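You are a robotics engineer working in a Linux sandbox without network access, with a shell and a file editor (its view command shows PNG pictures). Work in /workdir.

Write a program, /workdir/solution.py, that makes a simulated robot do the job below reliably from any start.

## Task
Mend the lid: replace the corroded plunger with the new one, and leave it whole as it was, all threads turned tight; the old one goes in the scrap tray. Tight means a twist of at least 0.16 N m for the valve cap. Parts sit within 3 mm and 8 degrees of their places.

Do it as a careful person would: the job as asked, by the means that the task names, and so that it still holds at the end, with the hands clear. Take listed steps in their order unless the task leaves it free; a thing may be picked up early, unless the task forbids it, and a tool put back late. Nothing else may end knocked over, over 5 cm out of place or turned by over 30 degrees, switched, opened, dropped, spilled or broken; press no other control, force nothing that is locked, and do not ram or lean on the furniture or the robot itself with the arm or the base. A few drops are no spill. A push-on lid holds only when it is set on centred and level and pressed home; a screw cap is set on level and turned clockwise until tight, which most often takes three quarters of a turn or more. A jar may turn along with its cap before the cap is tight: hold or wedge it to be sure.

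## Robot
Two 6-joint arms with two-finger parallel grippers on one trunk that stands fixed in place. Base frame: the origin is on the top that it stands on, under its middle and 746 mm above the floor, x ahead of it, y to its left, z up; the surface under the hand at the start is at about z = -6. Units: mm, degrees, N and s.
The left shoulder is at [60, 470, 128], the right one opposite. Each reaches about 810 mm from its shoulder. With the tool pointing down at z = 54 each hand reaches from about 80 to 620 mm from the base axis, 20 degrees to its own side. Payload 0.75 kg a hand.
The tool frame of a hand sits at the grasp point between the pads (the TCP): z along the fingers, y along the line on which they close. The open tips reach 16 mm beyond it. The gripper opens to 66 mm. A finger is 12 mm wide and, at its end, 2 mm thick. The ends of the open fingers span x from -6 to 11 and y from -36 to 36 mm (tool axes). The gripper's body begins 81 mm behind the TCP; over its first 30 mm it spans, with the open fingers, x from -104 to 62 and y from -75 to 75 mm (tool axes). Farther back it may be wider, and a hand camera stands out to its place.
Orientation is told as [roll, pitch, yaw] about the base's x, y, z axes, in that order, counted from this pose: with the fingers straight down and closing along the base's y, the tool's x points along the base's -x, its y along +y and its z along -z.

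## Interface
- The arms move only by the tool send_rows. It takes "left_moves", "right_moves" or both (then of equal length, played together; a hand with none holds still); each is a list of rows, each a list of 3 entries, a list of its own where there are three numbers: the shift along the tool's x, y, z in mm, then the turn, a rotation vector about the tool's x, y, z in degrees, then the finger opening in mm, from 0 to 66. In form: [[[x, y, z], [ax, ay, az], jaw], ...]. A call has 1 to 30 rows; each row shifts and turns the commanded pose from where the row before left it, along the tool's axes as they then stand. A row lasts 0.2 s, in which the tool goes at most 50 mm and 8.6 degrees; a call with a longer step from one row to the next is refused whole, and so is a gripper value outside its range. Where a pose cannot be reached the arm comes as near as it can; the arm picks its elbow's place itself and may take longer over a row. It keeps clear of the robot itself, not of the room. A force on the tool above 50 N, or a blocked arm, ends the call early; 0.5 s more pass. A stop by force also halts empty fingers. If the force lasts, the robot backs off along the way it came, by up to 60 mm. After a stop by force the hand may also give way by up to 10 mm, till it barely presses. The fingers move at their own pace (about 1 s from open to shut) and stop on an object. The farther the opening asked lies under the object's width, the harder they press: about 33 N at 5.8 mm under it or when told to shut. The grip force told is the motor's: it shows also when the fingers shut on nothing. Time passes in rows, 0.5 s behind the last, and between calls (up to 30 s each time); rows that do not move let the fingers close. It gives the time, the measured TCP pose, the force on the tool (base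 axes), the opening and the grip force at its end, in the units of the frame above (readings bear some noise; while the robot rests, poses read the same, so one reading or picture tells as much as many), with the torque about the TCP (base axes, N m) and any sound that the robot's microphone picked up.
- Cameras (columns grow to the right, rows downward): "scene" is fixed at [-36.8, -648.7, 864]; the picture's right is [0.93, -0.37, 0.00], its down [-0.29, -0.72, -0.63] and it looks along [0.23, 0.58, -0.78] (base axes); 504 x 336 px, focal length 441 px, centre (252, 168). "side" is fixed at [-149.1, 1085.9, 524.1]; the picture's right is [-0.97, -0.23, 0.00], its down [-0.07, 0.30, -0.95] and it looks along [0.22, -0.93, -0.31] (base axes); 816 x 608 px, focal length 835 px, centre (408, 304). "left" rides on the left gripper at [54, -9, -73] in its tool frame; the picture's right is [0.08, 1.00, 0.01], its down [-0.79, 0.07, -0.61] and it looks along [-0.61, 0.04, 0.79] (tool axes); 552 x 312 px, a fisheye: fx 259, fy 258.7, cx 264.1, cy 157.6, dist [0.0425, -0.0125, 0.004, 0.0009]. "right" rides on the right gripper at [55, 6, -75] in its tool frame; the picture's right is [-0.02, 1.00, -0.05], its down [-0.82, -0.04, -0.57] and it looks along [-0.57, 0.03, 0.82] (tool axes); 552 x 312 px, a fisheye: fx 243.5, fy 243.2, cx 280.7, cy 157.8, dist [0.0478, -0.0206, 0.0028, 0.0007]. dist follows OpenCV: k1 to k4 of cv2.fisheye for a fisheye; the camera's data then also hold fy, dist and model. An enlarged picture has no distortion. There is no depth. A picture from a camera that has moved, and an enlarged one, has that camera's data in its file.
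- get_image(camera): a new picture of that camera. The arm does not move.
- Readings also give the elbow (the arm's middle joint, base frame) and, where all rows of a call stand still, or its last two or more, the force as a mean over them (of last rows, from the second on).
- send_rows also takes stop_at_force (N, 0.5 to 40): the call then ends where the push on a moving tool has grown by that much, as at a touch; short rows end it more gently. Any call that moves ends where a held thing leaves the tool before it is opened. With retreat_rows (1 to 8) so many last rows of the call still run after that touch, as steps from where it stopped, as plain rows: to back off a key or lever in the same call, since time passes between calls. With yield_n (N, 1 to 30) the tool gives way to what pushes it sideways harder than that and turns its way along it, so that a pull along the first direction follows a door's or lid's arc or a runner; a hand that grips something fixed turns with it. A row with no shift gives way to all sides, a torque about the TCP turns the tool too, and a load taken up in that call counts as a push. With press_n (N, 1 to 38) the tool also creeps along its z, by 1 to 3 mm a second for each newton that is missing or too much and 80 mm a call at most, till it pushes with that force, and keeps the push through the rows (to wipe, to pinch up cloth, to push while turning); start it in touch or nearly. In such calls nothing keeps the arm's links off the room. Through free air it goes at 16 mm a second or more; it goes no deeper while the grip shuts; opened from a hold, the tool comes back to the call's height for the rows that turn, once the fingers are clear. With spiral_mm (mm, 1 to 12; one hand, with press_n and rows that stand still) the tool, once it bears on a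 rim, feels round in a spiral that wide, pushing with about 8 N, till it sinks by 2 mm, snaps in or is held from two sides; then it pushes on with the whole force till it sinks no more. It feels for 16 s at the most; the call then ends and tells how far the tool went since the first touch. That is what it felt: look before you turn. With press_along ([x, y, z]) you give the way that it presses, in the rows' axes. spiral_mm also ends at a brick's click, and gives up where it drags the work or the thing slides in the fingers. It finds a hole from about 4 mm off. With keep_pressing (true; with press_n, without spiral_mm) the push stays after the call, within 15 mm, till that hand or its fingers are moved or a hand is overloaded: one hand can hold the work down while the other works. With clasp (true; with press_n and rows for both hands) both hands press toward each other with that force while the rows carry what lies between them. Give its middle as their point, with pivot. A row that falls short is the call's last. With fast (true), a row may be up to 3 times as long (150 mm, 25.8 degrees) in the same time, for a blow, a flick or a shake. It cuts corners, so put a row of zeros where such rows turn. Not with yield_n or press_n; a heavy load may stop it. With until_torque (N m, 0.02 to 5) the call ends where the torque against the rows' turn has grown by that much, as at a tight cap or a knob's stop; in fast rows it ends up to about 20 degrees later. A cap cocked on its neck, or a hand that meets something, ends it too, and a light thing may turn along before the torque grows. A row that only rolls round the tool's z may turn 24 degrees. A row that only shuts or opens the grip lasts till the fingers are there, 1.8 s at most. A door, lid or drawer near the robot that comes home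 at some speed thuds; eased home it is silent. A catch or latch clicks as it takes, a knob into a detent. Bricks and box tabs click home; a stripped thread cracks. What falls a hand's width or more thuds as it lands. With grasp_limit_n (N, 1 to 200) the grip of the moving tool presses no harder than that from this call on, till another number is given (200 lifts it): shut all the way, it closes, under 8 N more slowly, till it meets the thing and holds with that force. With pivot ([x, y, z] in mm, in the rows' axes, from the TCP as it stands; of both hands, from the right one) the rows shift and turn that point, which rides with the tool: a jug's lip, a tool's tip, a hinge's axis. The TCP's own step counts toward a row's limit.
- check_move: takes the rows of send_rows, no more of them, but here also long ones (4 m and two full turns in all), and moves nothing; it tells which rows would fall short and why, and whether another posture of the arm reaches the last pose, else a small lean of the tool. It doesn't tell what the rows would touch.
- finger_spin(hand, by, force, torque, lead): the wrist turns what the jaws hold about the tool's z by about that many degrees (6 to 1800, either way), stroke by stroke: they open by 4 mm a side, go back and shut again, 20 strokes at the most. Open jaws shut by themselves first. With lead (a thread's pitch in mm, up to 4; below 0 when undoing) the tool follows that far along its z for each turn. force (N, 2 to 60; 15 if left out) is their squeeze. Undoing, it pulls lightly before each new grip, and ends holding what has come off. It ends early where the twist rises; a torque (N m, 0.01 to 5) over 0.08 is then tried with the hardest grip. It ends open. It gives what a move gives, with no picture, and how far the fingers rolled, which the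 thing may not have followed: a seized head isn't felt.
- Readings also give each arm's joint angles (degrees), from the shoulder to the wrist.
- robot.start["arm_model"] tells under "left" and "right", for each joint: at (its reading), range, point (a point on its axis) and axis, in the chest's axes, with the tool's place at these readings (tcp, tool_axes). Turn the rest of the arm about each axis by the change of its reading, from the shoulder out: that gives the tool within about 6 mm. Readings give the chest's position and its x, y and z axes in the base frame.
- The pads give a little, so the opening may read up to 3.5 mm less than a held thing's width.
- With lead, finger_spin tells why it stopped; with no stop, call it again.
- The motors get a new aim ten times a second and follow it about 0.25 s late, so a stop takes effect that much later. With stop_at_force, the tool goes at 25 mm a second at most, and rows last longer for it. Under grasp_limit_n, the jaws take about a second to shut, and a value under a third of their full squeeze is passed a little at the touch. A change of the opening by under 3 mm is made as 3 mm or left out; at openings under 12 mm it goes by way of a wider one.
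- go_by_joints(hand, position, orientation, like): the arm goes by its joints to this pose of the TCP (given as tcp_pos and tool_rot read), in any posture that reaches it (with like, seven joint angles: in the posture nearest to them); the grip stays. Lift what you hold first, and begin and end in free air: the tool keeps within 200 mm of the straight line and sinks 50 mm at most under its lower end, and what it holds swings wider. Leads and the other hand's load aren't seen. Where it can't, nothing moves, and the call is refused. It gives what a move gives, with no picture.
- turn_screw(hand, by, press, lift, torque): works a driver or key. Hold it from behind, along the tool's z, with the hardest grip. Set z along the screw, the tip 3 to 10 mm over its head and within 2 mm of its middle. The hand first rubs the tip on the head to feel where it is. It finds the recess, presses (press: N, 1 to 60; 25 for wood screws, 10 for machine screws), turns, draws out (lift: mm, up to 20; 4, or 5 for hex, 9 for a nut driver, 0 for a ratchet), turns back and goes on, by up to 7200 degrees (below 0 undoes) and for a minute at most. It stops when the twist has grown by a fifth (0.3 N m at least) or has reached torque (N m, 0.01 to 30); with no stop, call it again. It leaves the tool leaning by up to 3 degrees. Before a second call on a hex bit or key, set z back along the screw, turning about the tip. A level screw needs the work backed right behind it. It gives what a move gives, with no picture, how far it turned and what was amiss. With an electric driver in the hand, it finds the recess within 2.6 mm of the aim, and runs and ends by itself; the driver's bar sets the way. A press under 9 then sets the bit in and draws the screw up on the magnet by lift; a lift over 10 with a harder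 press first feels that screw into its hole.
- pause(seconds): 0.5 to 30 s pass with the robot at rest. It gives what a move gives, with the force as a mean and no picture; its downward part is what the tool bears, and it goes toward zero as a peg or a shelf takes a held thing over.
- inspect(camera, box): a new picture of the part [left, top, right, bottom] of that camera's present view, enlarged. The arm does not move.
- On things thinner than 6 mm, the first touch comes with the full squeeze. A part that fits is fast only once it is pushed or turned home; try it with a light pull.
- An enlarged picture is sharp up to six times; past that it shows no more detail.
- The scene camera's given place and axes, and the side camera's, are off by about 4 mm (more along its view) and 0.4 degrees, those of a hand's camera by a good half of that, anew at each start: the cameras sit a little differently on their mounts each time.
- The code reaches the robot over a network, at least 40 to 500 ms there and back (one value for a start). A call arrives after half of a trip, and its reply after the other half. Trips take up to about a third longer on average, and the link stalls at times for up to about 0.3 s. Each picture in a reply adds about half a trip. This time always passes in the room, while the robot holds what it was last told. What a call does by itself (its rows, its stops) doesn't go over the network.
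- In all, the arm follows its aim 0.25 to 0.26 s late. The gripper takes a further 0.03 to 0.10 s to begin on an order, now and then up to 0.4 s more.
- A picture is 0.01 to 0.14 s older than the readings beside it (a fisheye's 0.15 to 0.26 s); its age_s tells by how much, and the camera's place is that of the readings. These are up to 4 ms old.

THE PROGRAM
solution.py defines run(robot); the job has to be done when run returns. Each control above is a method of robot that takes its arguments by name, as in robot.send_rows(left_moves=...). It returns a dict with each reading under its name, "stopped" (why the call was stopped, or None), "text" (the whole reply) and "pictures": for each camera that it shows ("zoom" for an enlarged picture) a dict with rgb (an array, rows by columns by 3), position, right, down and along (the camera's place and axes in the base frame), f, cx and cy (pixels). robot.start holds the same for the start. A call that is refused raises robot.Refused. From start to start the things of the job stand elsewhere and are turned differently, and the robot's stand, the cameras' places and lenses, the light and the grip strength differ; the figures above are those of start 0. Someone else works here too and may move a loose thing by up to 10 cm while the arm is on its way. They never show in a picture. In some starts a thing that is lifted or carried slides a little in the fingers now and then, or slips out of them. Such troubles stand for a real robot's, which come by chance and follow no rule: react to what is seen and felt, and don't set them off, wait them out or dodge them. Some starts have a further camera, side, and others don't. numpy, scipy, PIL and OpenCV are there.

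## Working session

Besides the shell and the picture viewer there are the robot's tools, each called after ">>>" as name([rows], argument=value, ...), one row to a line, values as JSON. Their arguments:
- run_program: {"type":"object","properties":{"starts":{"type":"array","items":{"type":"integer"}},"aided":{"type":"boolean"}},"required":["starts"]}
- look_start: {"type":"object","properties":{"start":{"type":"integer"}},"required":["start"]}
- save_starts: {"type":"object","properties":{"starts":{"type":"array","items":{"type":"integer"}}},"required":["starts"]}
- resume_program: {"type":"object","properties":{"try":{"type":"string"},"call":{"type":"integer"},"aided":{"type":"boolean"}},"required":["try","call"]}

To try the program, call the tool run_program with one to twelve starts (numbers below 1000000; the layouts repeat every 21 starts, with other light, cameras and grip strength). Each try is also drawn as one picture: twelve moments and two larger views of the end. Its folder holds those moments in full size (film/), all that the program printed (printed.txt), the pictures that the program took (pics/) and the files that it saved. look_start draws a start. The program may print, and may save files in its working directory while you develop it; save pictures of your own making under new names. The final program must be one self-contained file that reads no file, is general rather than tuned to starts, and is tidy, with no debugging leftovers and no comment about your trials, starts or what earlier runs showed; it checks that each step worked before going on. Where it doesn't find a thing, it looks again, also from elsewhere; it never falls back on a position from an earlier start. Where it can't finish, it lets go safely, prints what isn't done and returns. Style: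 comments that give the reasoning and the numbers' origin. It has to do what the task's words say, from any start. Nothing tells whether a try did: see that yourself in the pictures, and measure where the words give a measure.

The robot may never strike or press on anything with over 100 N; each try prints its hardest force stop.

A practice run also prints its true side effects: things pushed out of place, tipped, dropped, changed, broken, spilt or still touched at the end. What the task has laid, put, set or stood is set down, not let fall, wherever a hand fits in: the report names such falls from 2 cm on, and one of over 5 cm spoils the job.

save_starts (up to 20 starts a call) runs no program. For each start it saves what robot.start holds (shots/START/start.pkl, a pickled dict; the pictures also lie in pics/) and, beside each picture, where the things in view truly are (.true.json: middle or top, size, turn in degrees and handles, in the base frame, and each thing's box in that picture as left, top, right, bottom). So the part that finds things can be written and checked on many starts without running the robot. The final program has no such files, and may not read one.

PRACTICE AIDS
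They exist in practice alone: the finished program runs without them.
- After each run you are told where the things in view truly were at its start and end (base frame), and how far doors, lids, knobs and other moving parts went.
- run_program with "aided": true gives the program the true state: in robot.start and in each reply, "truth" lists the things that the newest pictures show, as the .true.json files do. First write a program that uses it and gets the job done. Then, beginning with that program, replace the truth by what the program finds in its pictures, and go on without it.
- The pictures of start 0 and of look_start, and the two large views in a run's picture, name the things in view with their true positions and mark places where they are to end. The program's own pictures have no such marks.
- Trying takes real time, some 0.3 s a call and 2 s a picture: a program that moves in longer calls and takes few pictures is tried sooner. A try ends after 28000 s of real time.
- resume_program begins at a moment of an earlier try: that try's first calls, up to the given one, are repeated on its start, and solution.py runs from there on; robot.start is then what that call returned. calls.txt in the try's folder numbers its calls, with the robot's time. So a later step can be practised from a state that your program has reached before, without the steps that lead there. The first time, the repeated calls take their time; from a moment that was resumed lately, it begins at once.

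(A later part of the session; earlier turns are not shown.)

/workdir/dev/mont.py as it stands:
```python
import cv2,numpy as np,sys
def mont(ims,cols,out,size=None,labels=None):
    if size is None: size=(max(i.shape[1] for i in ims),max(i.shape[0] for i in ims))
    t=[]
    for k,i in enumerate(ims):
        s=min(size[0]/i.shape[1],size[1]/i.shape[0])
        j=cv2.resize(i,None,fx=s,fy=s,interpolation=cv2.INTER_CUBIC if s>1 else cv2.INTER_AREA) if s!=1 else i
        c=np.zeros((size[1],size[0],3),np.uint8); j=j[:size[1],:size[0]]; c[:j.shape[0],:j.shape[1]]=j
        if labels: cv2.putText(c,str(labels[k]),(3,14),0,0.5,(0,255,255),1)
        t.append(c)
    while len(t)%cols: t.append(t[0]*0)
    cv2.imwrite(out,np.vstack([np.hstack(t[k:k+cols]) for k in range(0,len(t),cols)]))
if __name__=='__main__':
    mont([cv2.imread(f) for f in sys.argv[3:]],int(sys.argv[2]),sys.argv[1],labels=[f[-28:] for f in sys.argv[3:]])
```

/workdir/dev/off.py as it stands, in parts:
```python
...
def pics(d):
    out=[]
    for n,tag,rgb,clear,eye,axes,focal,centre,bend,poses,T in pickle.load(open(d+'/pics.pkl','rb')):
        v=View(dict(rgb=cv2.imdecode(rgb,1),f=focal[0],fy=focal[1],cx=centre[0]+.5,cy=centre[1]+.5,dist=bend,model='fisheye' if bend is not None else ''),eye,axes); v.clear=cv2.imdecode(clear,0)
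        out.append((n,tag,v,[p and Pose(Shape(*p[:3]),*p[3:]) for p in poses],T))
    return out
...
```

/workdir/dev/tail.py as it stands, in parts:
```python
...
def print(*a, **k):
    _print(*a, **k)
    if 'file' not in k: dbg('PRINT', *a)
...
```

```bash
cd /workdir && cat src/30_view.py src/35_shapes.py; cat dev/tail.py; cat dev/show.py
```

```text
class View:
    """One picture, with its camera's place in some frame."""

    def __init__(self, picture, eye=None, axes=None):
        self.rgb = picture["rgb"]
        self.eye = np.array(picture["position"] if eye is None else eye, float)
        self.axes = camera_axes(picture) if axes is None else axes
        self.focal = np.array([picture["f"], picture.get("fy", picture["f"])])
        self.centre = np.array([picture["cx"], picture["cy"]]) - 0.5   # pixels are counted by their middles
        self.bend = np.array(picture["dist"]) if picture.get("model") == "fisheye" else None
        self.size = np.array(self.rgb.shape[1::-1])
        self.clear = np.ones(self.rgb.shape[:2], np.uint8)             # 0 where the hand is in the way
        # On a log scale an edge is as strong in the shade as in the light; the 16 keeps grain down.
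        self.tone = np.log(cv2.GaussianBlur(self.rgb.astype(np.float32), (0, 0), 0.9) + 16.0)

    def stretch(self, angle):
        return 1.0 + sum(k * angle ** (2 * i + 2) for i, k in enumerate(self.bend))

    def project(self, points):
        local = (points - self.eye) @ self.axes
        if self.bend is None:
            flat = local[..., :2] / np.maximum(local[..., 2:], 1.0)
        else:
            angle = np.arctan2(norm(local[..., :2]), local[..., 2])
            flat = unit(local[..., :2]) * (angle * self.stretch(angle))[..., None]
        return self.centre + self.focal * flat

    def rays(self, pixels):
        flat = (pixels - self.centre) / self.focal
        if self.bend is not None:
            angle = norm(flat)
            for _ in range(8):
                angle = norm(flat) / self.stretch(angle)
            flat = unit(flat) * np.tan(np.minimum(angle, 1.5))[..., None]
        return unit(np.concatenate([flat, np.ones_like(flat[..., :1])], -1)) @ self.axes.T

    def on_level(self, pixels, height):
        rays = self.rays(pixels)
        return self.eye + rays * (height - self.eye[2]) / np.minimum(rays[..., 2:], -0.05)

    def pixels_per_mm(self, point):
        return self.focal[0] / norm(point - self.eye)

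    def cells(self, pixels):
        """Rows and columns of these pixels, and whether each of them shows the room."""
        whole = np.rint(pixels).astype(np.int32)
        inside = np.clip(whole, 3, self.size - 4)
        rows, columns = inside[..., 1], inside[..., 0]
        return rows, columns, (rows == whole[..., 1]) & (columns == whole[..., 0]) & (self.clear[rows, columns] > 0)

    def tones(self, points):
        """The tone that the picture has at these points, and whether it shows them."""
        rows, columns, seen = self.cells(self.project(points))
        return self.tone[rows, columns], seen

    def hide(self, points, margin=0.012):
        """Mark what lies behind the convex body of these points, and a margin in radians, as unseen."""
        hull = cv2.convexHull(np.rint(np.clip(self.project(points), -2e4, 2e4)).astype(np.int32))
        cv2.fillConvexPoly(self.clear, hull, 0)
        cv2.polylines(self.clear, [hull], True, 0, int(2 * margin * self.focal[0]) + 3)

    def normals(self, points, tangents):
        pixels = self.project(points)
        return pixels, unit(self.project(points + 0.1 * tangents) - pixels)[:, ::-1] * [1, -1]

    @cached_property
    def gradient(self):
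        """The steepest colour channel's slope at each pixel, and the slope that mere grain gives."""
        dx, dy = (cv2.Sobel(self.tone, cv2.CV_32F, *order, scale=0.125) for order in ((1, 0), (0, 1)))
        steepest = (dx * dx + dy * dy).argmax(2)[..., None]
        dx, dy = (np.take_along_axis(d, steepest, 2)[..., 0] for d in (dx, dy))
        return dx, dy, max(float(np.median(np.hypot(dx, dy)[self.clear > 0])), 0.004)

    @cached_property
    def distances(self):
        """For each of 12 directions, every pixel's distance from the nearest edge that runs that way."""
        dx, dy, grain = self.gradient
        gain = 100.0 / grain
        edges = cv2.Canny((dx * gain).astype(np.int16), (dy * gain).astype(np.int16), 250, 500, L2gradient=True) > 0
        angle = np.arctan2(dy, dx) * 12 / np.pi
        return np.array([cv2.distanceTransform((~edges | (abs((angle - k + 6) % 12 - 6) > 1.3)).astype(np.uint8),
                                               cv2.DIST_L2, 3) for k in range(12)])

    def match(self, points, tangents, shifts, slack):
        """For each shift of an outline, how much of it lies on edges of the picture: 0 to 1. slack is in pixels."""
        normals = self.normals(points + shifts.mean(0), tangents)[1]
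        way = np.rint(np.arctan2(normals[:, 1], normals[:, 0]) * 12 / np.pi).astype(int) % 12
        rows, columns, seen = self.cells(self.project(points + shifts[:, None]))
        near = np.maximum(0.0, 1.0 - (self.distances[way, rows, columns] / slack) ** 2)
        return (near * seen).sum(1) / np.maximum(seen.sum(1), 0.4 * len(points))

    def edges_near(self, points, tangents, reach):
        """The picture's edge across each outline point, within reach pixels: place, normal, and whether found."""
        pixels, normals = self.normals(points, tangents)
        steps = np.arange(-reach - 1.0, reach + 1.01, 0.25)
        across = (pixels[:, None] + steps[:, None] * normals[:, None]).astype(np.float32)
        tones = cv2.remap(self.tone, across[..., 0], across[..., 1], cv2.INTER_CUBIC, borderMode=cv2.BORDER_REPLICATE)
        slope = abs(tones[:, 6:] - tones[:, :-6]).max(2) / 1.5
        peak = slope[:, 1:-1] * (slope[:, 1:-1] >= np.maximum(slope[:, 2:], slope[:, :-2]))
        peak *= peak > 2.5 * self.gradient[2]
        chosen = (np.sqrt(peak) * np.exp(-(steps[4:-4] / reach) ** 2)).argmax(1)
        found = pixels + steps[4:-4][chosen, None] * normals
        return found, normals, (peak.max(1) > 0) & self.cells(found)[2]


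def camera_axes(picture):
    return Rotation.from_matrix(np.array([picture[k] for k in ("right", "down", "along")]).T).as_matrix()


class Shape:
    """A part made of upright turned pieces (x, [(radius, height), ...]), with the circles that show as edges."""

    def __init__(self, pieces, rings, lines=()):
        self.pieces = [(x, np.array(profile, float)) for x, profile in pieces]
        self.rings, self.lines = list(rings), list(lines)

    def __add__(self, other):
        return Shape(self.pieces + other.pieces, self.rings + other.rings, self.lines + other.lines)

    def moved(self, dx, dz):
        return Shape([(x + dx, profile + [0, dz]) for x, profile in self.pieces],
                     [(x + dx, r, z + dz) for x, r, z in self.rings])

    @cached_property
    def hull(self):
        around = heading(np.arange(0, 360, 20.0))
        return np.vstack([r * around + [x, 0, z] for x, profile in self.pieces for r, z in profile])

    def outline(self, eye):
        """Points and tangents of the edges that can be seen from eye, in the part's own frame."""
        points, tangents, lines = [], [], list(self.lines)
        for x, r, z in self.rings:
            angles = np.linspace(0, 360, int(14 * r ** 0.55), endpoint=False)
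            points.append(r * heading(angles) + [x, 0, z])
            tangents.append(heading(angles + 90))
        for x, profile in self.pieces:
            towards = eye[:2] - [x, 0]
            for (r0, z0), (r1, z1) in zip(profile, profile[1:]):
                if r0 == r1 and z1 - z0 > 6 and norm(towards) > r0:   # a wall shows where the view grazes it
                    for side in (-1, 1):
                        out = r0 * heading(bearing(towards) + side * np.degrees(np.arccos(r0 / norm(towards))))
                        lines.append((out + [x, 0, z0], out + [x, 0, z1]))
        for a, b in lines:
            count = int(norm(np.cross(b - a, unit(eye - a))) / 1.2)
            points.append(a + np.outer(np.arange(count) + 0.5, b - a) / max(count, 1))
            tangents.append(np.tile(unit(b - a), (count, 1)))
        points, tangents = np.vstack(points), np.vstack(tangents)
        seen = self.shows(points, eye)
        return points[seen], tangents[seen]

    def shows(self, points, eye):
        """Which of these points the part itself does not hide from eye."""
        sight = points[:, None] + unit(eye - points)[:, None] * np.geomspace(0.6, 70, 16)[:, None]
        seen = np.ones(len(points), bool)
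        for x, profile in self.pieces:
            wall = np.interp(sight[..., 2], profile[:, 1], profile[:, 0], left=0, right=0)
            seen &= (norm(sight[..., :2] - [x, 0]) > wall - 0.05).all(1)
        return seen


class Pose:
    """A shape at some place, turn and scale."""

    def __init__(self, shape, pos, rot, scale):
        self.shape, self.pos, self.rot, self.scale = shape, np.array(pos, float), rot, scale

    def at(self, local):
        return self.pos + self.scale * np.asarray(local, float) @ self.rot.T

    def outline(self, view):
        points, tangents = self.shape.outline((view.eye - self.pos) @ self.rot / self.scale)
        return self.at(points), tangents @ self.rot.T

    def nudged(self, shift, twist=(0, 0, 0), about=None):
        about, step = self.pos if about is None else about, turn(twist)
        return Pose(self.shape, about + step @ (self.pos - about) + shift, step @ self.rot, self.scale)

    def carried(self, pos, rot):
        """This pose, given in some frame, in the frame in which that one has the place pos and the axes rot."""
        return Pose(self.shape, pos + rot @ self.pos, rot @ self.rot, self.scale)

    def hull(self):
        return self.at(self.shape.hull)

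    def middle(self):
        return self.at(UP * self.shape.hull[:, 2].max() / 2)

    def as_(self, shape):
        return Pose(shape, self.pos, self.rot, self.scale)

    def slid(self, eye, ratio):
        """The pose that looks the same from eye but is larger and farther by this ratio."""
        return Pose(self.shape, eye + ratio * (self.pos - eye), self.rot, self.scale * ratio)

    def score(self, view, slack=2.0):
        return float(view.match(*self.outline(view), np.zeros((1, 3)), slack)[0])

    def search(self, view, shifts, step):
        """The best of these shifts, which lie step mm apart, as (score, pose)."""
        scores = view.match(*self.outline(view), shifts, max(1.5, 1.2 * step * view.pixels_per_mm(self.pos)))
        return float(scores.max()), self.nudged(shifts[scores.argmax()])

    def fit(self, view, spread, reach=(6, 4, 3, 2, 2)):
        """Pull the outline onto the picture's edges. spread tells how far (3 x mm, 3 x degrees) it may be off."""
        pose, moved, spread = self, np.zeros(6), np.maximum(spread, 1e-3)
        for pixels in reach:
            points, tangents = pose.outline(view)
            found, normals, good = view.edges_near(points, tangents, pixels)
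            points, found, normals = points[good], found[good], normals[good]
            lever, here = np.radians(points - pose.pos), view.project(points)
            ways = list(np.eye(3)) + [np.cross(axis, lever) for axis in np.eye(3)]
            slopes = np.stack([((view.project(points + 0.01 * w) - here) * normals).sum(1) / 0.01 for w in ways], 1)
            miss, step = ((found - here) * normals).sum(1), np.zeros(6)
            for _ in range(6):   # Cauchy weights let stray edges go
                weighted = slopes.T / (1.0 + ((miss - slopes @ step) / (0.3 * pixels)) ** 2)
                step = np.linalg.solve(weighted @ slopes + np.diag(spread ** -2.0),
                                       weighted @ miss - moved / spread ** 2)
            pose, moved = pose.nudged(step[:3], step[3:]), moved + step
        return pose


def finger(side, opening, back):
    """The four corners of a finger's cross-section, back mm behind its tip, in the tool's axes.
    The numbers are a fit of straight edges to pictures of the fingers."""
    front, rear = 8.57 + 0.2 * back, -1.24 - 0.348 * back
    inner, outer = opening / 2 + 0.093 * back, opening / 2 + 1.3 + 0.447 * back
    return np.array([[x, side * y, TIP - back] for x, y in ((front, outer), (front, inner), (rear, inner), (rear, outer))])


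def finger_edges(opening):
    ends = [(finger(side, opening, 0), finger(side, opening, 28)) for side in (-1, 1)]
    return Shape([], [], [line for tip, back in ends
                          for line in ((tip[0], back[0]), (tip[1], tip[2]), (tip[2], back[2]))])


def hand_balls(opening):
    """Balls (x, y, z, radius) in the tool's axes that cover the fingers, their rails, the bracket, camera and wrist."""
    half = [(3 - 0.07 * back, opening / 2 + 1 + 0.27 * back, TIP - back, 4 + 0.2 * back) for back in (4, 14, 28, 50, 75)]
    half += [(0, 55, -95, 22), (-80, 14, -102, 26), (52, 0, -80, 12), (0, 0, -125, 32), (0, 0, -165, 32), (0, 0, -205, 40)]
    return np.vstack([half, np.array(half) * [1, -1, 1, 1]])


# The parts as measured in close pictures, for a lid 150 mm across; all of them scale with the lid.
# Heights count from each part's foot, and the lid's x points from its middle to the valve.
PLUNGER = Shape([(0, [(3, 0), (4.5, 3), (4.5, 14), (7, 14.01), (7, 26), (6, 27)])],
                [(0, 3, 0), (0, 4.5, 5.6), (0, 7, 14), (0, 7, 26), (0, 6, 27)])
CAP = Shape([(0, [(13, 0), (13, 12), (13.75, 12.01), (13.75, 30), (12, 33)])],
            [(0, 8.3, 0), (0, 13, 0), (0, 12, 33), (0, 1.8, 33)])
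RIM = Shape([], [(0, 75.2, 4)])
VALVE_X, SEAT_TOP, NUT_TOP = 36.0, 40.0, 25.0
NUT = 13.6 * heading(np.arange(30.0, 400.0, 60.0)) + [VALVE_X, 0, NUT_TOP]
LID = RIM + Shape([(0, [(75.2, 0), (75.2, 4), (66, 10), (52, 15.5), (36, 19), (0, 21)]),        # dome
                   (0, [(11, 21), (11, 25)]),                                                   # boss
                   (-36, [(11, 29), (11, 43), (9, 45.8)]),                                      # vent weight
                   (VALVE_X, [(11.7, 19), (11.7, NUT_TOP), (8, 25.01), (8, 39), (7, SEAT_TOP)])],  # seat
                  [(0, 11, 25), (0, 6.9, 25), (-36, 9, 45.8)], zip(NUT, NUT[1:]))
SEAT_MOUTH = Shape([], [(VALVE_X, 7.1, SEAT_TOP), (VALVE_X, 5.8, SEAT_TOP)])

# Weights of the log tones of red, green and blue that bring out each colour.
BRASS, VERDIGRIS, RED = (0.0, 1.0, -1.0), (-1.0, 1.0, 0.0), (1.0, -1.0, 0.0)
VALVE, TABLE, TRAY, HELD, LOST = "on the valve", "on the table", "in the scrap tray", "in a hand", "not found"


class Part:
    """A loose part. On the valve its foot enters at the height mouth, and comes to rest at the height home."""

    def __init__(self, name, shape, tint, mouth, home, place):
        self.name, self.shape, self.tint = name, shape, np.array(tint, np.float32)
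        self.mouth, self.home, self.place = mouth, home, place
        self.radius, self.height = shape.pieces[0][1].max(0)
        self.top = Shape(shape.pieces, [ring for ring in shape.rings if ring[2] == self.height])
        self.rise = 0.0                         # how far it stands above its home
        self.opening = 2 * self.radius + 28.0   # of the fingers that come to take it
        self.pose = None                        # where it was last seen off the valve
        self.vain = []                          # where a closer look did not find it

    def tcp_for(self, pose, yaw, lean):
        """Where the TCP goes to take the part 6 mm from its top, or from its foot if that is up. The fingertips
        then reach nearly one radius beyond that point, which is as far as they can when it lies on the table."""
        point = pose.at(UP * (6.0 if pose.rot[2, 2] < -0.7 else self.height - 6.0))
        return point - tool_axes(yaw, lean) @ [2.5 + 0.06 * lean, 0.0, TIP + 2.0 - self.radius * pose.scale]




import pickle as _pk, os as _os, traceback as _tb, time as _time
np.set_printoptions(precision=1, suppress=True, linewidth=220)
_G = {}
class Spy:
    def __init__(s, r):
        s.r = r; s.start = r.start; s.Refused = r.Refused; s.truth = {}; s.n = 0; s.t = 0; s.np = 0; s.fresh = False; s.log = []
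        s._t(r.start)
    def _t(s, o):
        for t in o.get('truth', []) or []: s.truth[t['name']] = t
    def __getattr__(s, n):
        f = getattr(s.r, n)
        def g(**k):
            o = f(**k); s.n += 1; s._t(o); s.t = o.get('time', s.t); s.np += bool(o.get('pictures'))
            s.log.append((n, k, {a: b for a, b in o.items() if a != 'pictures'}))
            x = [l for l in o['text'].split('\n') if not l.startswith(('left_', 'right_', 'chest', 'time', 'left joints', 'right joints'))] if n == 'send_rows' else []
            if x: dbg('!!', ' / '.join(x)[:220])
            return o
        return g
def dbg(*a, pic=None, truth=False, quiet=False):
    s = _G['spy']; f = _G['f']
    t = ''
    if truth and s.truth:
        T = {k: '%s%s y%d t%d' % (k, np.array(s.truth[n]['centre']).astype(int).tolist(), s.truth[n]['yaw'], s.truth[n]['tilt']) for k, n in (('L', 'aluminium cooker lid'), ('C', 'valve cap'), ('O', 'corroded plunger'), ('N', 'new plunger'), ('T', 'scrap tray')) if n in s.truth}
        t = ' '.join(v.replace(', ', ',') for k, v in T.items() if _G.get(k) != v); _G.update(T); t = t and '  T: ' + t
    if not quiet: print(s.n, '%.0fs' % s.t, *[round(float(x), 2) if isinstance(x, (float, np.floating)) else x for x in a], t, file=f); f.flush()
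    if pic:
        v = pic[0]
        _G['pics'].append((s.n, a[0], cv2.imencode('.png', v.rgb)[1], cv2.imencode('.png', v.clear)[1], v.eye, v.axes, v.focal, v.centre, v.bend,
                           [p and (p.shape.pieces, p.shape.rings, p.shape.lines, p.pos, p.rot, p.scale) for p in pic[1:]], dict(s.truth)))
_run = run
_ph = Job.hold_lid
def _hl(self):
    try: return _ph(self)
    finally: _G.setdefault('maps', []).append((self.table.bare.copy(), self.table.to_tall.copy(), dict(_G['spy'].truth))); _pk.dump(_G['maps'], open('maps.pkl', 'wb'))
Job.hold_lid = _hl
_print = print
def print(*a, **k):
    _print(*a, **k)
    if 'file' not in k: dbg('PRINT', *a)
def run(robot):
    s = _G['spy'] = Spy(robot); _G['f'] = open('dbg.txt', 'w'); _G['pics'] = []; t = _time.process_time()
    _pk.dump({k: v for k, v in robot.start.items()}, open('start.pkl', 'wb'))
    try: _run(s)
    except Exception: print(_tb.format_exc()[-900:])
    finally:
        dbg('END', s.np, 'pics, cpu', round(_time.process_time() - t), truth=True)
        _pk.dump(_G['pics'], open('pics.pkl', 'wb')); _pk.dump(s.log, open('calls.pkl', 'wb'))
# show.py start:sel[,sel] ...   sel = tag or call number
exec(open('/workdir/dev/off.py').read())
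I=[];L=[]
for a in sys.argv[1:]:
    k,sel=a.split(':'); sel=sel.split(',')
    for n,tag,v,P,T in pics(rundir(k)):
        if tag in sel or str(n) in sel or sel==['']: I.append(draw(v,*([] if 'raw' in sel else P))); L.append(f'{k} {n} {tag}')
c=min(len(I),int(np.ceil((len(I)*2)**.5))); w=min(480,1600//c); mont(I,c,'/workdir/dev/a.png',size=(w,w),labels=L); print(len(I))
```

```bash
cd /workdir && cut -c1-210 runs/031_start25/dbg.txt | grep -v -E ' (lid|round|grip|break|stroke|press|turn) ' | head -90
```

```text
13 16s lid_from 0.98 0.79 [188.4 -25.4 -38.3] 1.0 
14 16s tray [ 108.  -241.7   -6. ] 
19 16s find new plunger 0.55 [153.4 282.2  -6. ] [0.8] 
23 24s lid_from 0.89 0.78 [184.1 -67.8   1.5] 0.96 
27 29s lid_from 0.86 0.57 [170.5 -63.9  -4.8] 0.96 
28 29s eye [2.2 4.2 0.7] 0.91 
28 29s trued left [ 3.3  3.4 -3.2] 143.09 [157.8 -60.2  -2.1]   T: L[165,-47,16] y-127 t0 C[144,-75,37] y-65 t0 O[144,-75,35] y-127 t0 N[145,274,10] y168 t0 T[97,-249,8] y-96 t0
28 29s == valve cap on the valve -> on the table 
35 42s lid_from 0.96 0.87 [160.5 -40.4  -2.1] 0.95 
39 46s lid_from 0.97 0.85 [162.9 -42.3  -2.8] 0.95 
40 46s eye [-2.9  1.2  1.4] 0.96 
40 46s trued right [-0.   0.7  1.7] 142.96 [163.6 -46.8  -1.4] 
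40 46s hold right (np.float64(-150.0), np.float64(-20.0)) 225 (np.float64(21.334155686400308), -28.0, -28.0) 
60 78s holding [ 0.2 -0.1  2. ] [ 1.4 -1.  12.4]   T: L[165,-50,16] y-128 t0 C[144,-77,37] y-66 t0
145 202s follow [ 2.5 -5.3  1.8] 
162 224s lift [ 3.6 -2.   9.5] [-0.1  0.  -0.4]   T: L[166,-56,16] y-127 t0 C[147,-84,52] y145 t1
164 227s load [ 0.4  0.  26.7] -> [ 1.3  0.1 26.5] [ 0.8 -0.6] 0.86 [0.2 0.2 0.2 0.3 0.5 0.7 0.4 0.4 0.3 0.2 0.1] 
176 253s == valve cap in a hand -> on the table 
176 253s spot for valve cap 2.14 (array([  46.5, -100.7,   25.3]), -27.67909599529483) -0.81 
181 261s load [ 1.3  0.1 26.5] -> [ 1.2  0.1 26.6] [ 0.8 -0.6] 0.93 [0.2 0.3 0.3 0.4 0.6 1.  0.6 0.5 0.4 0.3 0.1] 
195 275s touch [ 0.6  0.8 -0.9]   T: L[167,-56,16] y-126 t0 C[48,-101,13] y-112 t0 O[147,-84,35] y-122 t0
199 280s spot valve cap 0.93 [ 45.6 -99.   14. ] [-0.  0.  1.] level -1.4 
199 280s == corroded plunger on the valve -> in the scrap tray 
211 295s settle [-0.9 -0.1  0.4] 
225 310s lift [0.5 0.5 9.7] [ 0.  -0.2  0.3]   T: O[148,-84,45] y-121 t1
227 312s load [ 3.1 -0.  33.1] -> [ 3.1  0.  32.4] [-0.9 -0.1] 0.8 [0.5 0.5 0.5 0.7 0.7 0.8 0.7 0.7 0.6 0.5 0.4] 
227 312s == corroded plunger in a hand -> in the scrap tray 
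231 316s tray [ 106.  -238.8   -1.4]   T: L[168,-57,16] y-126 t0 O[108,-244,84] y-121 t1
233 318s load [ 3.1  0.  32.4] -> [ 2.9  0.  33. ] [-1.1 -0.2] 0.86 [0.6 0.5 0.6 0.6 0.7 0.9 0.7 0.6 0.5 0.5 0.5] 
246 331s touch [ 0.3  1.4 -0.5]   T: O[108,-238,14] y-121 t1
250 337s spot corroded plunger 0.8 [ 105.9 -237.6   14.8] [ 0. -0.  1.] level -1.4   T: O[108,-238,14] y-121 t0
251 337s in tray [ 109.3 -234.    -1.4] [ 105.9 -237.6   14.8] 0.78 36 
251 337s == new plunger on the table -> on the valve 
251 337s plan 13.7 left 0.0 0.0 
257 346s spot new plunger 0.22 [143.6 263.6  11.1] [-0. -0.  1.] level -2.1 
257 346s PRINT Trying again: the new plunger is not where it was 
259 350s == new plunger not found -> on the valve 
267 354s find new plunger 0.57 [153.4 282.3  -6. ] [0.81] 
267 354s == new plunger on the table -> on the valve 
267 354s plan 12.5 left 0.0 0.0 
270 360s spot new plunger 0.22 [143.1 262.9  11.3] [ 0. -0.  1.] level -2.1 
270 360s PRINT Trying again: the new plunger is not where it was 
272 363s == new plunger not found -> on the valve 
288 367s find new plunger 0.27 [189.  315.   19.8] [0.45, 0.49] 
300 376s find new plunger 0.39 [ 390.9 -321.     0.7] [0.3, 0.23, 0.02] 
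301 376s find new plunger 0.29 [ 393.8 -325.7    0.7] [0.3, 0.23, 0.02, 0.31, 0.22, 0.02] 
335 401s find new plunger 0.44 [ 346.8 -273.4    0.7] [0.39, 0.0] 
347 408s find new plunger 0.36 [141.3 265.2  -6. ] [0.61] 
347 408s == new plunger on the table -> on the valve 
347 408s plan 12.7 left 180.0 0.0 
350 416s spot new plunger 0.93 [142.4 261.6  10.7] [ 0. -0.  1.] level -2.1 
351 416s plan 12.7 left 180.0 0.0 
353 418s spot new plunger 0.91 [141.7 261.6  11. ] [ 0. -0.  1.] level -2.1 
359 424s settle [ 0.7 -1.  -0.2] 
370 435s settle [-0.4  1.   0.1] 
383 448s load [ 1.6 -0.  31.2] -> [ 0.9  0.1 30.5] [ 1.3 -0.3] 0.86 [0.5 0.5 0.6 0.6 0.7 0.8 0.7 0.5 0.4 0.3 0.3] 
383 448s == new plunger in a hand -> on the valve 
383 448s spot for new plunger 2.99 (array([125.2,  58.5,  28.3]), -80.98933457977688) -1.27 
388 456s load [ 0.9  0.1 30.5] -> [ 0.8 -0.1 30.8] [1.  0.3] 0.81 [0.6 0.6 0.6 0.5 0.7 0.9 0.7 0.6 0.4 0.4 0.3] 
401 470s touch [-0.2 -0.8  0.2]   T: N[133,74,10] y-93 t0
405 475s spot new plunger 0.91 [125.7  59.3  10.8] [ 0. -0.  1.] level -2.1 
405 475s == new plunger on the table -> on the valve 
405 475s plan 3.3 right 0.0 0.0 
411 487s spot new plunger 0.33 [130.9  75.1  11.1] [-0.  0.  1.] level -1.4 
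411 487s PRINT Trying again: the new plunger is not where it was 
413 490s == new plunger not found -> on the valve 
426 498s find new plunger 0.55 [141.5  80.5  -6. ] [0.72] 
426 498s == new plunger on the table -> on the valve 
426 498s plan 3.5 right 0.0 0.0 
429 508s spot new plunger 0.94 [131.3  74.9  10.9] [0. 0. 1.] level -1.4 
430 508s plan 3.5 right 0.0 0.0 
432 509s spot new plunger 0.8 [131.1  75.   10.9] [-0.  0.  1.] level -1.4 
441 519s load [ 2.1 -0.  31.5] -> [ 1.4 -0.3 31.5] [0.4 0.6] 0.82 [0.5 0.5 0.6 0.7 0.7 0.8 0.6 0.5 0.4 0.4 0.3] 
441 519s == new plunger in a hand -> on the valve 
448 526s load [ 1.4 -0.3 31.5] -> [ 1.2 -0.1 31.9] [0.3 0.3] 0.86 [0.6 0.5 0.6 0.5 0.7 0.9 0.7 0.7 0.5 0.5 0.5] 
456 535s aligned [ 0.5 -0.1  0.3]   T: N[148,-85,53] y-44 t1
469 547s down [ 0.2  1.  -0.1]   T: L[168,-55,16] y-126 t0 N[148,-84,35] y-44 t0
473 552s == valve cap on the table -> on the valve 
473 552s plan 5.2 right 330.0 0.0 
478 559s spot valve cap 0.95 [ 45.5 -98.9  14.3] [-0.  0.  1.] level -1.4 
479 559s plan 2.2 right 330.0 0.0 
481 561s spot valve cap 0.95 [ 45.4 -99.1  13.8] [-0.  0.  1.] level -1.4 
486 567s settle [-0.9 -0.1  0.6] 
500 581s load [ 2.6 -0.  28.4] -> [ 2.4 -0.  28.1] [ 0.7 -0.1] 0.95 [0.3 0.3 0.3 0.4 0.6 0.9 0.5 0.5 0.4 0.3 0.2] 
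500 581s == valve cap in a hand -> on the valve 
508 590s load [ 2.4 -0.  28.1] -> [ 2.4 -0.  28. ] [ 0.9 -0.2] 0.94 [0.3 0.3 0.3 0.4 0.6 1.  0.6 0.5 0.4 0.3 0.1] 
517 599s settle [ 0.9  0.1 -0.2] 
526 608s aligned [ 0.2 -0.2  0.6]   T: C[148,-83,68] y-28 t1
545 627s down [-0.2  2.   5. ]   T: L[168,-53,16] y-126 t0 C[148,-81,42] y-27 t0 N[148,-81,35] y-44 t0
549 632s hold right (np.float64(-150.0), np.float64(30.0)) 135 (np.float64(-28.46585870997245), -28.0, -28.0) 
```

```bash
cd /workdir && python dev/show.py 031_start25:257,270,350,411,429,432 031_start25:257,411,raw; cut -c1-210 runs/031_start25/dbg.txt | sed -n '/^549/,$p' | cut -c1-200
```

```text
11
549 632s lid 0.91 0.41 valve [146.4 -80.1  36.6] yaw -125.7 rise 0.0 
549 632s lid 0.91 0.88 valve [146.2 -80.2  36. ] yaw -125.9 rise 6.3 
549 632s hold right (np.float64(-150.0), np.float64(30.0)) 135 (np.float64(-28.46585870997245), -28.0, -28.0) 
556 648s lid 0.89 0.8 valve [139.7 -88.1  27.5] yaw -127.6 rise 4.2 
572 666s holding [-2.8  0.2  3.8] [-1.7  1.1 14.3]   T: L[167,-53,16] y-126 t0 C[147,-81,42] y-27 t0 N[147,-81,35] y-44 t0
589 690s lid 0.83 0.86 valve [146.1 -79.3  36.9] yaw -125.8 rise 4.2 
589 690s round [-2.7 -6.6 26.8] 
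596 699s press 5.0 [-1.3  0.1 13.7] [0. 0. 0.] 
597 700s grip 25.1 26.41 [ 0.2 -0.5 29.6] [ 0.  0. -1.] 
613 717s turn 0.09 [0.07, 0.06, 0.04, -0.02, -0.03, 0.0, 0.02, 0.05, 0.04, 0.05, 0.05, 0.05, 0.08, 0.06, 0.01]   T: C[147,-81,41] y155 t0 N[147,-82,35] y-44 t0
617 723s lid 0.73 0.77 valve [145.8 -78.8  36.7] yaw -123.4 rise 3.5 
617 723s round [ 1.5 -0.4 -2.1] 
618 725s press 5.0 [-1.5  1.  14.6] [-1.9  3.4 -0.3] 
619 726s grip 25.1 26.5 [ 2.8 -0.9 28.5] [ 0.  0. -1.] 
635 743s turn 0.09 [0.02, 0.08, -0.03, 0.05, 0.04, 0.01, -0.05, -0.01, -0.01, 0.0, 0.06, -0.01, 0.04, -0.02, 0.03]   T: L[165,-56,16] y-124 t0 C[145,-85,41] y-25 t0 N[146,-85,35] y-42 t0
639 748s lid 0.75 0.82 valve [144.5 -83.2  37. ] yaw -121.8 rise 2.1   T: L[164,-56,16] y-124 t0
639 748s round [-0.9  0.4 -2.6] 
640 750s press 5.0 [-3.3  4.1 13.2] [-4.3  0.6  1.5] 
641 752s grip 25.1 26.46 [-2.3  0.3 27.9] [ 0.  0. -1.] 
657 768s turn 0.09 [0.11, 0.05, 0.05, 0.06, 0.09, 0.05, 0.03, 0.1, 0.06, 0.02, 0.06, 0.07, 0.01, 0.06, 0.1]   T: L[164,-55,16] y-124 t0 C[145,-83,40] y157 t0 N[145,-83,35] y-42 t0
661 773s lid 0.73 0.82 valve [143.7 -81.   36.7] yaw -122.3 rise 2.1   T: L[164,-55,16] y-125 t0 C[145,-83,40] y156 t0
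661 773s round [ 0.8 -0.2 -3.5] 
662 775s press 5.0 [-3.4  3.3 14. ] [-4.6  1.7  1. ] 
663 777s grip 25.1 26.54 [ 1.7 -1.1 27. ] [-0.  0. -1.] 
679 793s turn 0.09 [0.01, 0.07, 0.05, -0.02, 0.01, 0.04, 0.0, -0.03, 0.06, 0.01, -0.04, 0.05, -0.04, 0.06, 0.06]   T: L[164,-56,16] y-124 t0 C[145,-85,39] y-24 t0 N[145,-85,35] y-42 t0
683 798s lid 0.77 0.85 valve [144.3 -83.   36.5] yaw -121.2 rise 1.4   T: N[145,-85,35] y-41 t0
683 798s round [-0.1  0.1 -3.2] 
684 800s press 10.0 [-5.8  9.  21.6] [-4.8  1.4  0.9] 
685 802s grip 25.1 26.53 [ 0.6 -0.3 27.3] [-0.  0. -1.] 
701 819s turn 0.09 [0.08, 0.1, 0.08, 0.03, 0.06, 0.08, 0.03, 0.04, 0.07, 0.05, 0.09, 0.09, 0.05, 0.1, 0.04]   T: C[145,-85,39] y157 t0
705 824s lid 0.74 0.84 valve [144.2 -83.   36.5] yaw -120.7 rise 0.7   T: C[145,-85,39] y156 t0
705 824s round [ 0.2 -0.  -3.2] 
706 826s press 10.0 [-5.2  7.8 21.4] [-5.3  2.1  0.9] 
707 828s grip 25.1 26.55 [ 0.8 -1.  27.3] [-0.  0. -1.] 
723 844s turn 0.09 [-0.01, 0.07, -0.02, 0.07, 0.06, 0.04, 0.04, 0.07, 0.05, 0.07, 0.06, 0.02, 0.07, 0.08, 0.11]   T: L[164,-57,16] y-123 t0 C[145,-85,38] y-24 t0 N[146,-86,35] y-41 t0
727 849s lid 0.7 0.83 valve [144.3 -83.4  36.6] yaw -120.9 rise 0.0 
727 849s round [ 0.   0.  -3.3] 
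728 851s press 10.0 [-4.6  6.5 21.6] [-5.1  1.6  1. ] 
729 853s grip 25.1 26.53 [ 0.2 -0.1 27.2] [-0.  0. -1.] 
748 871s turn 0.09 [0.08, -0.01, -0.05, -0.02, 0.0, 0.06, 0.03, 0.03, 0.04, 0.07, 0.05, 0.05, 0.1, 0.21, 0.2, 0.19, 0.2, 0.34]   T: L[164,-56,16] y-124 t0 C[145,-84,37] y160 t0 N[145,-85,35] y-42 t0
752 876s lid 0.72 0.84 valve [143.4 -82.2  36.7] yaw -122.4 rise -0.7   T: C[144,-84,37] y160 t0
752 876s round [ 0.5 -0.1 -2.6] 
753 878s press 10.0 [-4.5  7.  21.8] [-4.9  1.1  1.1] 
754 880s grip 25.4 26.54 [ 0.4 -0.5 27.8] [ 0.  0. -1.] 
762 887s felt 0.09 [0.37, 0.04, 0.18, 0.18, 0.2, 0.29, 0.3]   T: L[163,-57,16] y-125 t0 C[143,-85,37] y160 t0 N[144,-85,35] y-42 t0
781 924s lid 0.91 0.34 valve [142.  -81.2  36.7] yaw -122.8 rise 0.0   T: L[162,-53,16] y-123 t0 C[143,-82,37] y161 t0 N[144,-82,35] y-41 t0
781 924s lid 0.91 0.88 valve [141.9 -81.5  36.1] yaw -122.7 rise 0.7 
781 924s PRINT Done: the new plunger is in, the valve cap is tight, and the corroded plunger is in the scrap tray. 
786 933s END 151 pics, cpu 59 
```

View /workdir/dev/a.png

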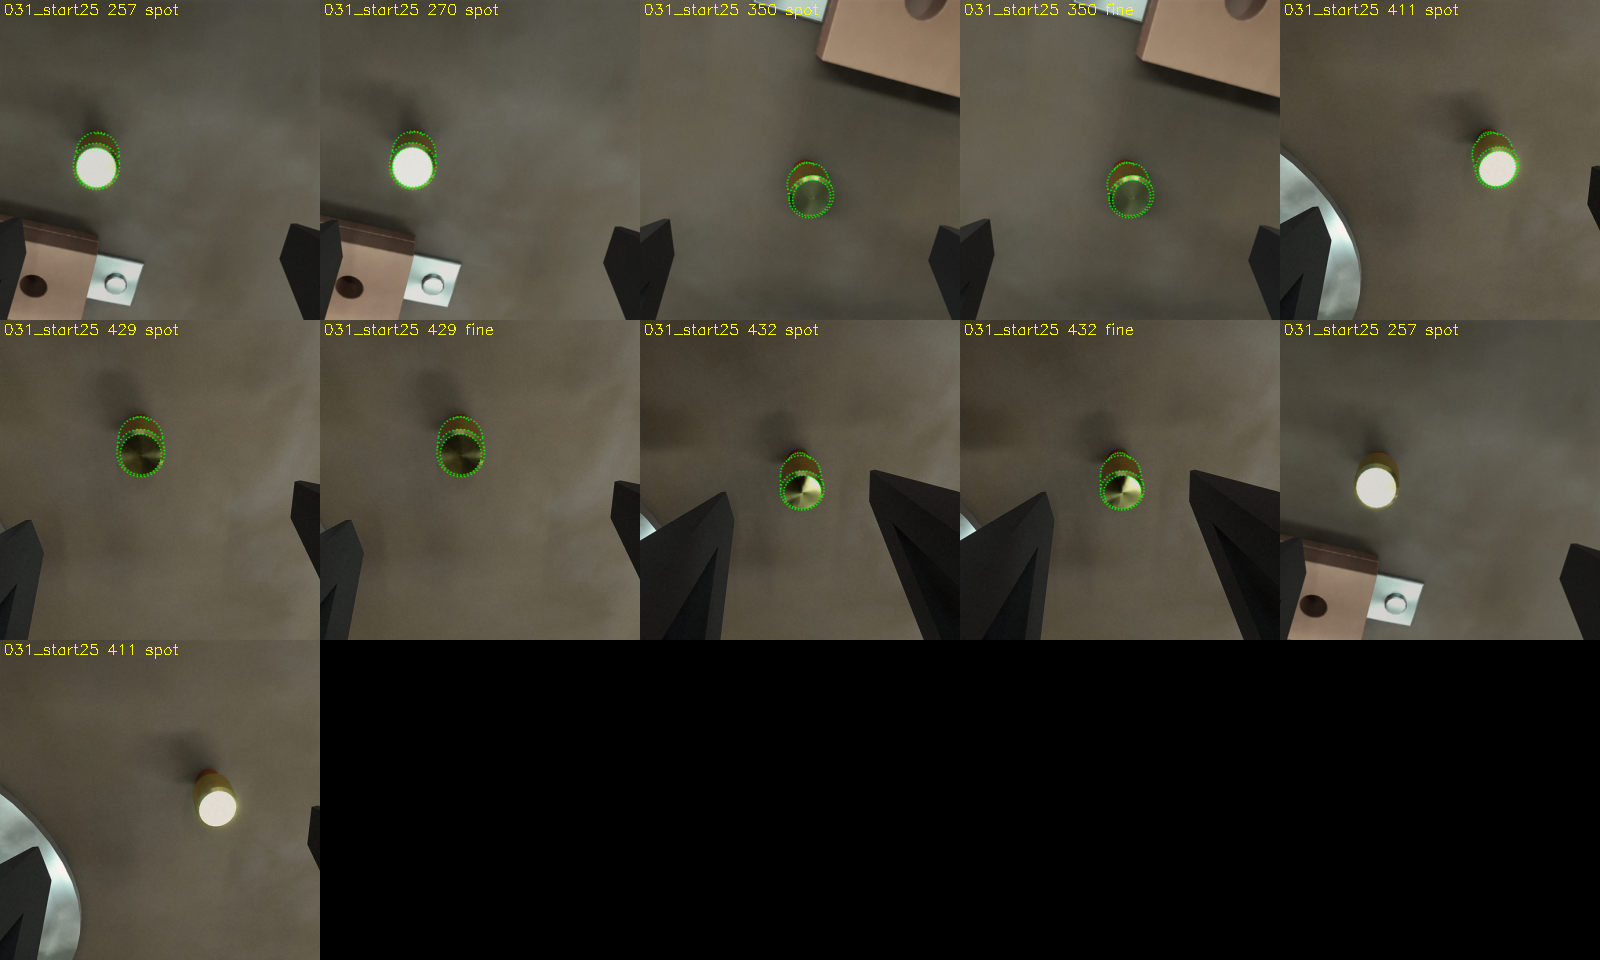

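```bash
cd /workdir && cat dev/off.py; cat > dev/m1.py <<'E'
exec(open('/workdir/dev/off.py').read())
import glob
for d in sorted(glob.glob('/workdir/runs/03[01]_start*'))+sorted(glob.glob('/workdir/runs/02[89]_start*')):
    try: P=list(pics(d))
    except Exception as e: continue
    m=[(int(np.percentile(v.rgb.max(-1),99.95)), int(np.percentile(v.rgb.min(-1),99.95))) for n,tag,v,_,T in P if tag in('lid',)]
    f=[(int(np.percentile(v.rgb.max(-1),99.95))) for n,tag,v,_,T in P if tag in('find','lid_from')][:2]
    print(d[-12:], np.percentile(m,[10,50,100],axis=0).T.tolist(), f)
E
python dev/m1.py
```

```text
import sys,pickle,glob,os; sys.path.insert(0,'/workdir/dev')
from mont import mont
for f in sorted(glob.glob('/workdir/src/*.py')): exec(compile(open(f).read(),f,'exec'))
from scipy.optimize import least_squares
np.set_printoptions(precision=2,suppress=True,linewidth=220)
def loadlog(d):
    L=[l[:3] for l in pickle.load(open(d+'/log.pkl','rb'))]
    for n,k,o in L:
        for p in (o.get('pictures') or {}).values():
            if p['rgb'].ndim<3: p['rgb']=cv2.imdecode(p['rgb'],1)
    return L
def draw(v,*poses,mask=False):
    im=v.rgb[:,:,::-1].copy()
    if mask: im[v.clear==0]=im[v.clear==0]//2+np.array([60,0,0],np.uint8)
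    for p,c in zip(poses,[(0,255,0),(255,0,255),(0,255,255),(255,255,0)]*9):
        if p is None: continue
        for u in v.project(p if isinstance(p,np.ndarray) else p.outline(v)[0]):
            if abs(u).max()<1e4: cv2.circle(im,tuple(np.round(u*4).astype(int).tolist()),3,c,-1,cv2.LINE_AA,2)
    return im
def rd(o,h): return np.array(o[h+'_tcp_pos']),Rotation.from_euler('xyz',o[h+'_tool_rot'],degrees=True).as_matrix()@TOOL_DOWN
class Fake:
    def __init__(s,st): s.start=st
def dataset(d):
    """views of a logged run: list of dict(cam,kind,view,truth,hand state)"""
    L=loadlog(d); f=Fake(L[0][2]); H={h:Hand(f,h) for h in('left','right')}; T={t['name']:t for t in L[0][2].get('truth') or []}; out=[]
    for h in H:
        for n,k,o in L[::-1]:
            if n=='inspect' and k['camera']==h:
                sn=H[h].snap; H[h].snap=lambda *a,o=o:o['pictures']['zoom']; H[h].find_eye(); H[h].snap=sn; break
    for i,(n,k,o) in enumerate(L[1:],1):
        T={**T,**{t['name']:t for t in o.get('truth') or []}}
        for h in H:
            if h+'_tcp_pos' in o: H[h].note(o)
        if n in('get_image','inspect'):
            c=k['camera']; p=o['pictures'][c if n=='get_image' else 'zoom']
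            out.append(dict(i=i,cam=c,zoom=n=='inspect',pic=p,v=H[c].view_of(p) if c in H else View(p),T=T,w=H[c].width if c in H else 0,q=H[c].q if c in H else 0))
    return H,out

RUNS=[1,2,3,4,5,6,7,8,9,10,12,17]
import time
def dbg(*a,**k): pass
def pics(d):
    out=[]
    for n,tag,rgb,clear,eye,axes,focal,centre,bend,poses,T in pickle.load(open(d+'/pics.pkl','rb')):
        v=View(dict(rgb=cv2.imdecode(rgb,1),f=focal[0],fy=focal[1],cx=centre[0]+.5,cy=centre[1]+.5,dist=bend,model='fisheye' if bend is not None else ''),eye,axes); v.clear=cv2.imdecode(clear,0)
        out.append((n,tag,v,[p and Pose(Shape(*p[:3]),*p[3:]) for p in poses],T))
    return out
def rundir(a): return sorted(glob.glob(f'/workdir/runs/{a}' if '_' in a else f'/workdir/runs/*_start{a}'))[-1]
s/030_start0 [[240.2, 255.0, 255.0], [233.2, 241.0, 255.0]] [255, 245]
/030_start13 [[246.8, 255.0, 255.0], [234.4, 244.0, 255.0]] [247, 191]
/030_start16 [[237.0, 255.0, 255.0], [231.0, 253.0, 255.0]] [255, 193]
/030_start17 [[229.6, 255.0, 255.0], [213.6, 252.0, 255.0]] [247, 214]
/030_start18 [[255.0, 255.0, 255.0], [255.0, 255.0, 255.0]] [247, 255]
s/030_start4 [[226.0, 243.0, 255.0], [196.0, 226.0, 255.0]] [255, 252]
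s/031_start0 [[237.0, 255.0, 255.0], [226.0, 244.0, 255.0]] [255, 245]
/031_start17 [[231.0, 255.0, 255.0], [214.0, 250.5, 255.0]] [247, 212]
/031_start25 [[242.0, 255.0, 255.0], [229.0, 242.0, 255.0]] [255, 249]
/031_start27 [[179.2, 214.0, 242.0], [161.2, 191.0, 216.0]] [255, 248]
/031_start28 [[235.0, 255.0, 255.0], [224.0, 251.0, 255.0]] [248, 249]
/031_start31 [[255.0, 255.0, 255.0], [255.0, 255.0, 255.0]] [222, 196]
/031_start32 [[245.0, 255.0, 255.0], [233.3, 249.5, 255.0]] [253, 234]
/031_start39 [[222.4, 236.0, 255.0], [221.4, 234.0, 255.0]] [255, 254]
/028_start12 [[255.0, 255.0, 255.0], [255.0, 255.0, 255.0]] [194, 255]
/028_start14 [[240.0, 255.0, 255.0], [227.0, 245.0, 255.0]] [255, 211]
s/028_start2 [[241.0, 255.0, 255.0], [218.0, 242.0, 255.0]] [255, 255]
s/028_start9 [[230.2, 251.0, 255.0], [215.8, 231.0, 252.0]] [236, 202]
s/029_start0 [[240.8, 255.0, 255.0], [212.4, 246.0, 255.0]] [255, 245]
s/029_start1 [[254.1, 255.0, 255.0], [249.1, 255.0, 255.0]] [255, 255]
/029_start13 [[236.8, 255.0, 255.0], [230.1, 251.0, 255.0]] [247, 191]
/029_start15 [[231.0, 242.0, 255.0], [198.0, 228.0, 255.0]] [233, 185]
/029_start16 [[239.8, 255.0, 255.0], [233.0, 253.0, 255.0]] [255, 193]
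/029_start17 [[220.0, 255.0, 255.0], [204.9, 241.0, 255.0]] [247, 212]
/029_start18 [[255.0, 255.0, 255.0], [255.0, 255.0, 255.0]] [247, 255]
s/029_start8 [[230.7, 255.0, 255.0], [200.0, 247.0, 255.0]] [243, 211]
```

```bash
cd /workdir && cut -c1-230 runs/031_start28/dbg.txt | sed -n '/== new plunger on the table/,/== valve cap on the table/p' | head -70
```

```text
207 284s == new plunger on the table -> on the valve 
207 284s plan 3.9 left 240.0 0.0 
213 296s spot new plunger 0.9 [220.8 221.   15.9] [-0. -0.  1.] level 1.3 
214 296s plan 0.9 left 240.0 0.0 
216 298s spot new plunger 0.84 [220.8 221.   15.8] [-0. -0.  1.] level 1.3 
222 305s grip 13.1 14.45 [ 3.   0.1 32.2] [-0.  0. -1.] 
224 307s load [ 3.  -0.  32.2] -> [ 4.3  0.5 31.6] [ 0.4 -0.9] 0.7 [0.4 0.5 0.4 0.4 0.6 0.8 0.6 0.5 0.4 0.2 0.2] 
224 307s == new plunger in a hand -> on the valve 
229 317s lid 0.87 0.71 valve [145.4  -8.1  45.4] yaw -110.2 rise 0.0   T: N[161,-19,80] y25 t0
231 319s lid 0.87 0.63 valve [145.2  -7.6  46.1] yaw -110.5 rise 0.0   T: N[151,-10,65] y25 t1
232 319s load [ 4.3  0.5 31.6] -> [ 4.3  0.4 31.8] [-0.  -0.7] 0.73 [0.4 0.4 0.4 0.5 0.5 0.8 0.5 0.5 0.5 0.5 0.5] 
239 326s aligned [-0.2  0.3  0.5]   T: N[151,-10,61] y25 t0
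244 331s down [ 0.   0.4 16.9]   T: N[151,-10,59] y25 t0
247 334s lid 0.87 0.65 valve [145.5  -7.7  45.7] yaw -110.4 rise 0.0   T: N[152,-10,69] y25 t0
248 334s load [ 4.3  0.4 31.8] -> [ 4.4  0.3 31.7] [ 0.  -0.6] 0.74 [0.4 0.4 0.3 0.5 0.5 0.8 0.6 0.5 0.4 0.3 0.4] 
257 343s aligned [0.3 0.5 0.4]   T: N[152,-10,61] y24 t1
275 360s down [ 0.3 -0.9 -0.4]   T: L[166,24,21] y-113 t0 N[150,-11,41] y23 t1
279 364s lid 0.46 0.23 valve [143.9 -10.6  42.1] yaw -110.1 rise 0.0   T: N[150,-11,41] y23 t0
279 364s lid 0.46 0.32 valve [144.3 -10.9  41.8] yaw -109.8 rise 7.7 
285 377s lid 0.9 0.59 valve [156.9 -17.6  42.9] yaw -112.3 rise 0.0 
287 378s lid 0.89 0.53 valve [156.4 -18.   42.9] yaw -112.3 rise 0.0 
287 378s round [-1.   0.7 20.9] 
294 386s grip 13.0 14.54 [ 2.8 -0.3 26. ] [-0.  0. -1.] 
296 388s lift [-0.5 -1.1  7.9] [-0.3 -1.1  0.5]   T: L[165,23,21] y-113 t0 N[150,-12,49] y24 t1
298 390s load [ 2.8 -0.  26. ] -> [ 3.3 -0.3 34.6] [-0.4  0.2] 0.79 [0.4 0.4 0.4 0.5 0.6 0.7 0.6 0.5 0.5 0.4 0.4] 
298 390s PRINT Trying again: the new plunger does not go right into its seat 
299 392s == new plunger in a hand -> on the valve 
301 393s lid 0.9 0.84 valve [156.2 -19.7  42.1] yaw -112.2 rise 0.0   T: N[151,-10,82] y23 t0
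303 394s lid 0.87 0.86 valve [156.2 -19.5  42.4] yaw -112.2 rise 0.0   T: N[150,-12,73] y23 t0
304 394s load [ 3.3 -0.3 34.6] -> [ 3.2 -0.3 34.7] [-0.4  0.2] 0.8 [0.4 0.5 0.4 0.5 0.6 0.9 0.7 0.5 0.3 0.4 0.3] 
313 404s aligned [0.1 0.7 0.9]   T: N[151,-11,61] y23 t1
328 418s down [ 0.2  0.6 -0.3]   T: N[151,-12,41] y23 t0
332 422s lid 0.9 0.51 valve [156.2 -19.5  42.9] yaw -112.0 rise 0.0 
332 422s lid 0.9 0.73 valve [156.1 -19.5  42.8] yaw -112.1 rise 2.1 
332 422s == valve cap on the table -> on the valve 
```

```bash
cd /workdir && python dev/show.py 031_start28:229,231,247,279,285 031_start28:279,raw; grep -n -B8 -A8 'lid is not where' runs/031_start28/dbg.txt | cut -c1-220
```

```text
14
126-362 453s lid 0.91 0.85 valve [156.3 -19.6  42.8] yaw -112.2 rise 0.0   T: C[152,-11,96] y120 t1
127-364 454s lid 0.88 0.84 valve [156.1 -19.4  42.5] yaw -112.2 rise 0.0   T: C[151,-11,85] y120 t0
128-365 454s load [ 3.  -0.2 32.3] -> [ 2.9 -0.2 32.3] [-0.9 -0. ] 0.94 [0.3 0.3 0.4 0.4 0.6 1.  0.5 0.4 0.3 0.2 0.1] 
129-373 463s aligned [-0.1  0.1  0.4]   T: C[150,-12,77] y120 t1
130-396 485s down [-0.5  0.5  5.1]   T: L[165,24,21] y-113 t0 C[150,-11,49] y120 t0 N[151,-11,41] y23 t0
131-400 489s lid 0.91 0.39 valve [156.1 -18.5  42.6] yaw -111.9 rise 0.0 
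132-400 489s lid 0.91 0.8 valve [155.6 -18.5  42.1] yaw -112.5 rise 7.0 
133-400 489s hold right (np.float64(40.0), np.float64(150.0)) 225 (np.float64(-26.368216513588223), 0.0, -45.0) 
134:407 504s PRINT Trying again: the lid is not where it was 
135-414 513s lid_from 0.8 0.53 [158.   27.7   3.8] 1.05 
136-417 521s lid 0.89 0.24 valve [143.7  -9.2  45.7] yaw -111.5 rise 0.0 
137-417 521s lid 0.89 0.65 valve [144.9  -9.6  45.8] yaw -110.0 rise 5.6 
138-417 521s hold right (np.float64(-10.0), np.float64(150.0)) 240 (np.float64(-187.5920924811355), -28.0, 28.0) 
139-423 536s lid 0.77 0.65 valve [161.8   3.2  38.3] yaw -109.7 rise 4.2 
140-435 551s holding [-1.4  0.2  3.1] [-0.3  2.3 13. ]   T: L[165,23,21] y-113 t0 C[151,-12,49] y120 t0 N[151,-12,41] y23 t0
141-451 568s lid 0.83 0.79 valve [156.7 -19.5  42.6] yaw -112.4 rise 6.3 
142-453 569s lid 0.85 0.8 valve [156.5 -19.8  42.1] yaw -112.2 rise 7.0   T: L[165,22,21] y-113 t0
```

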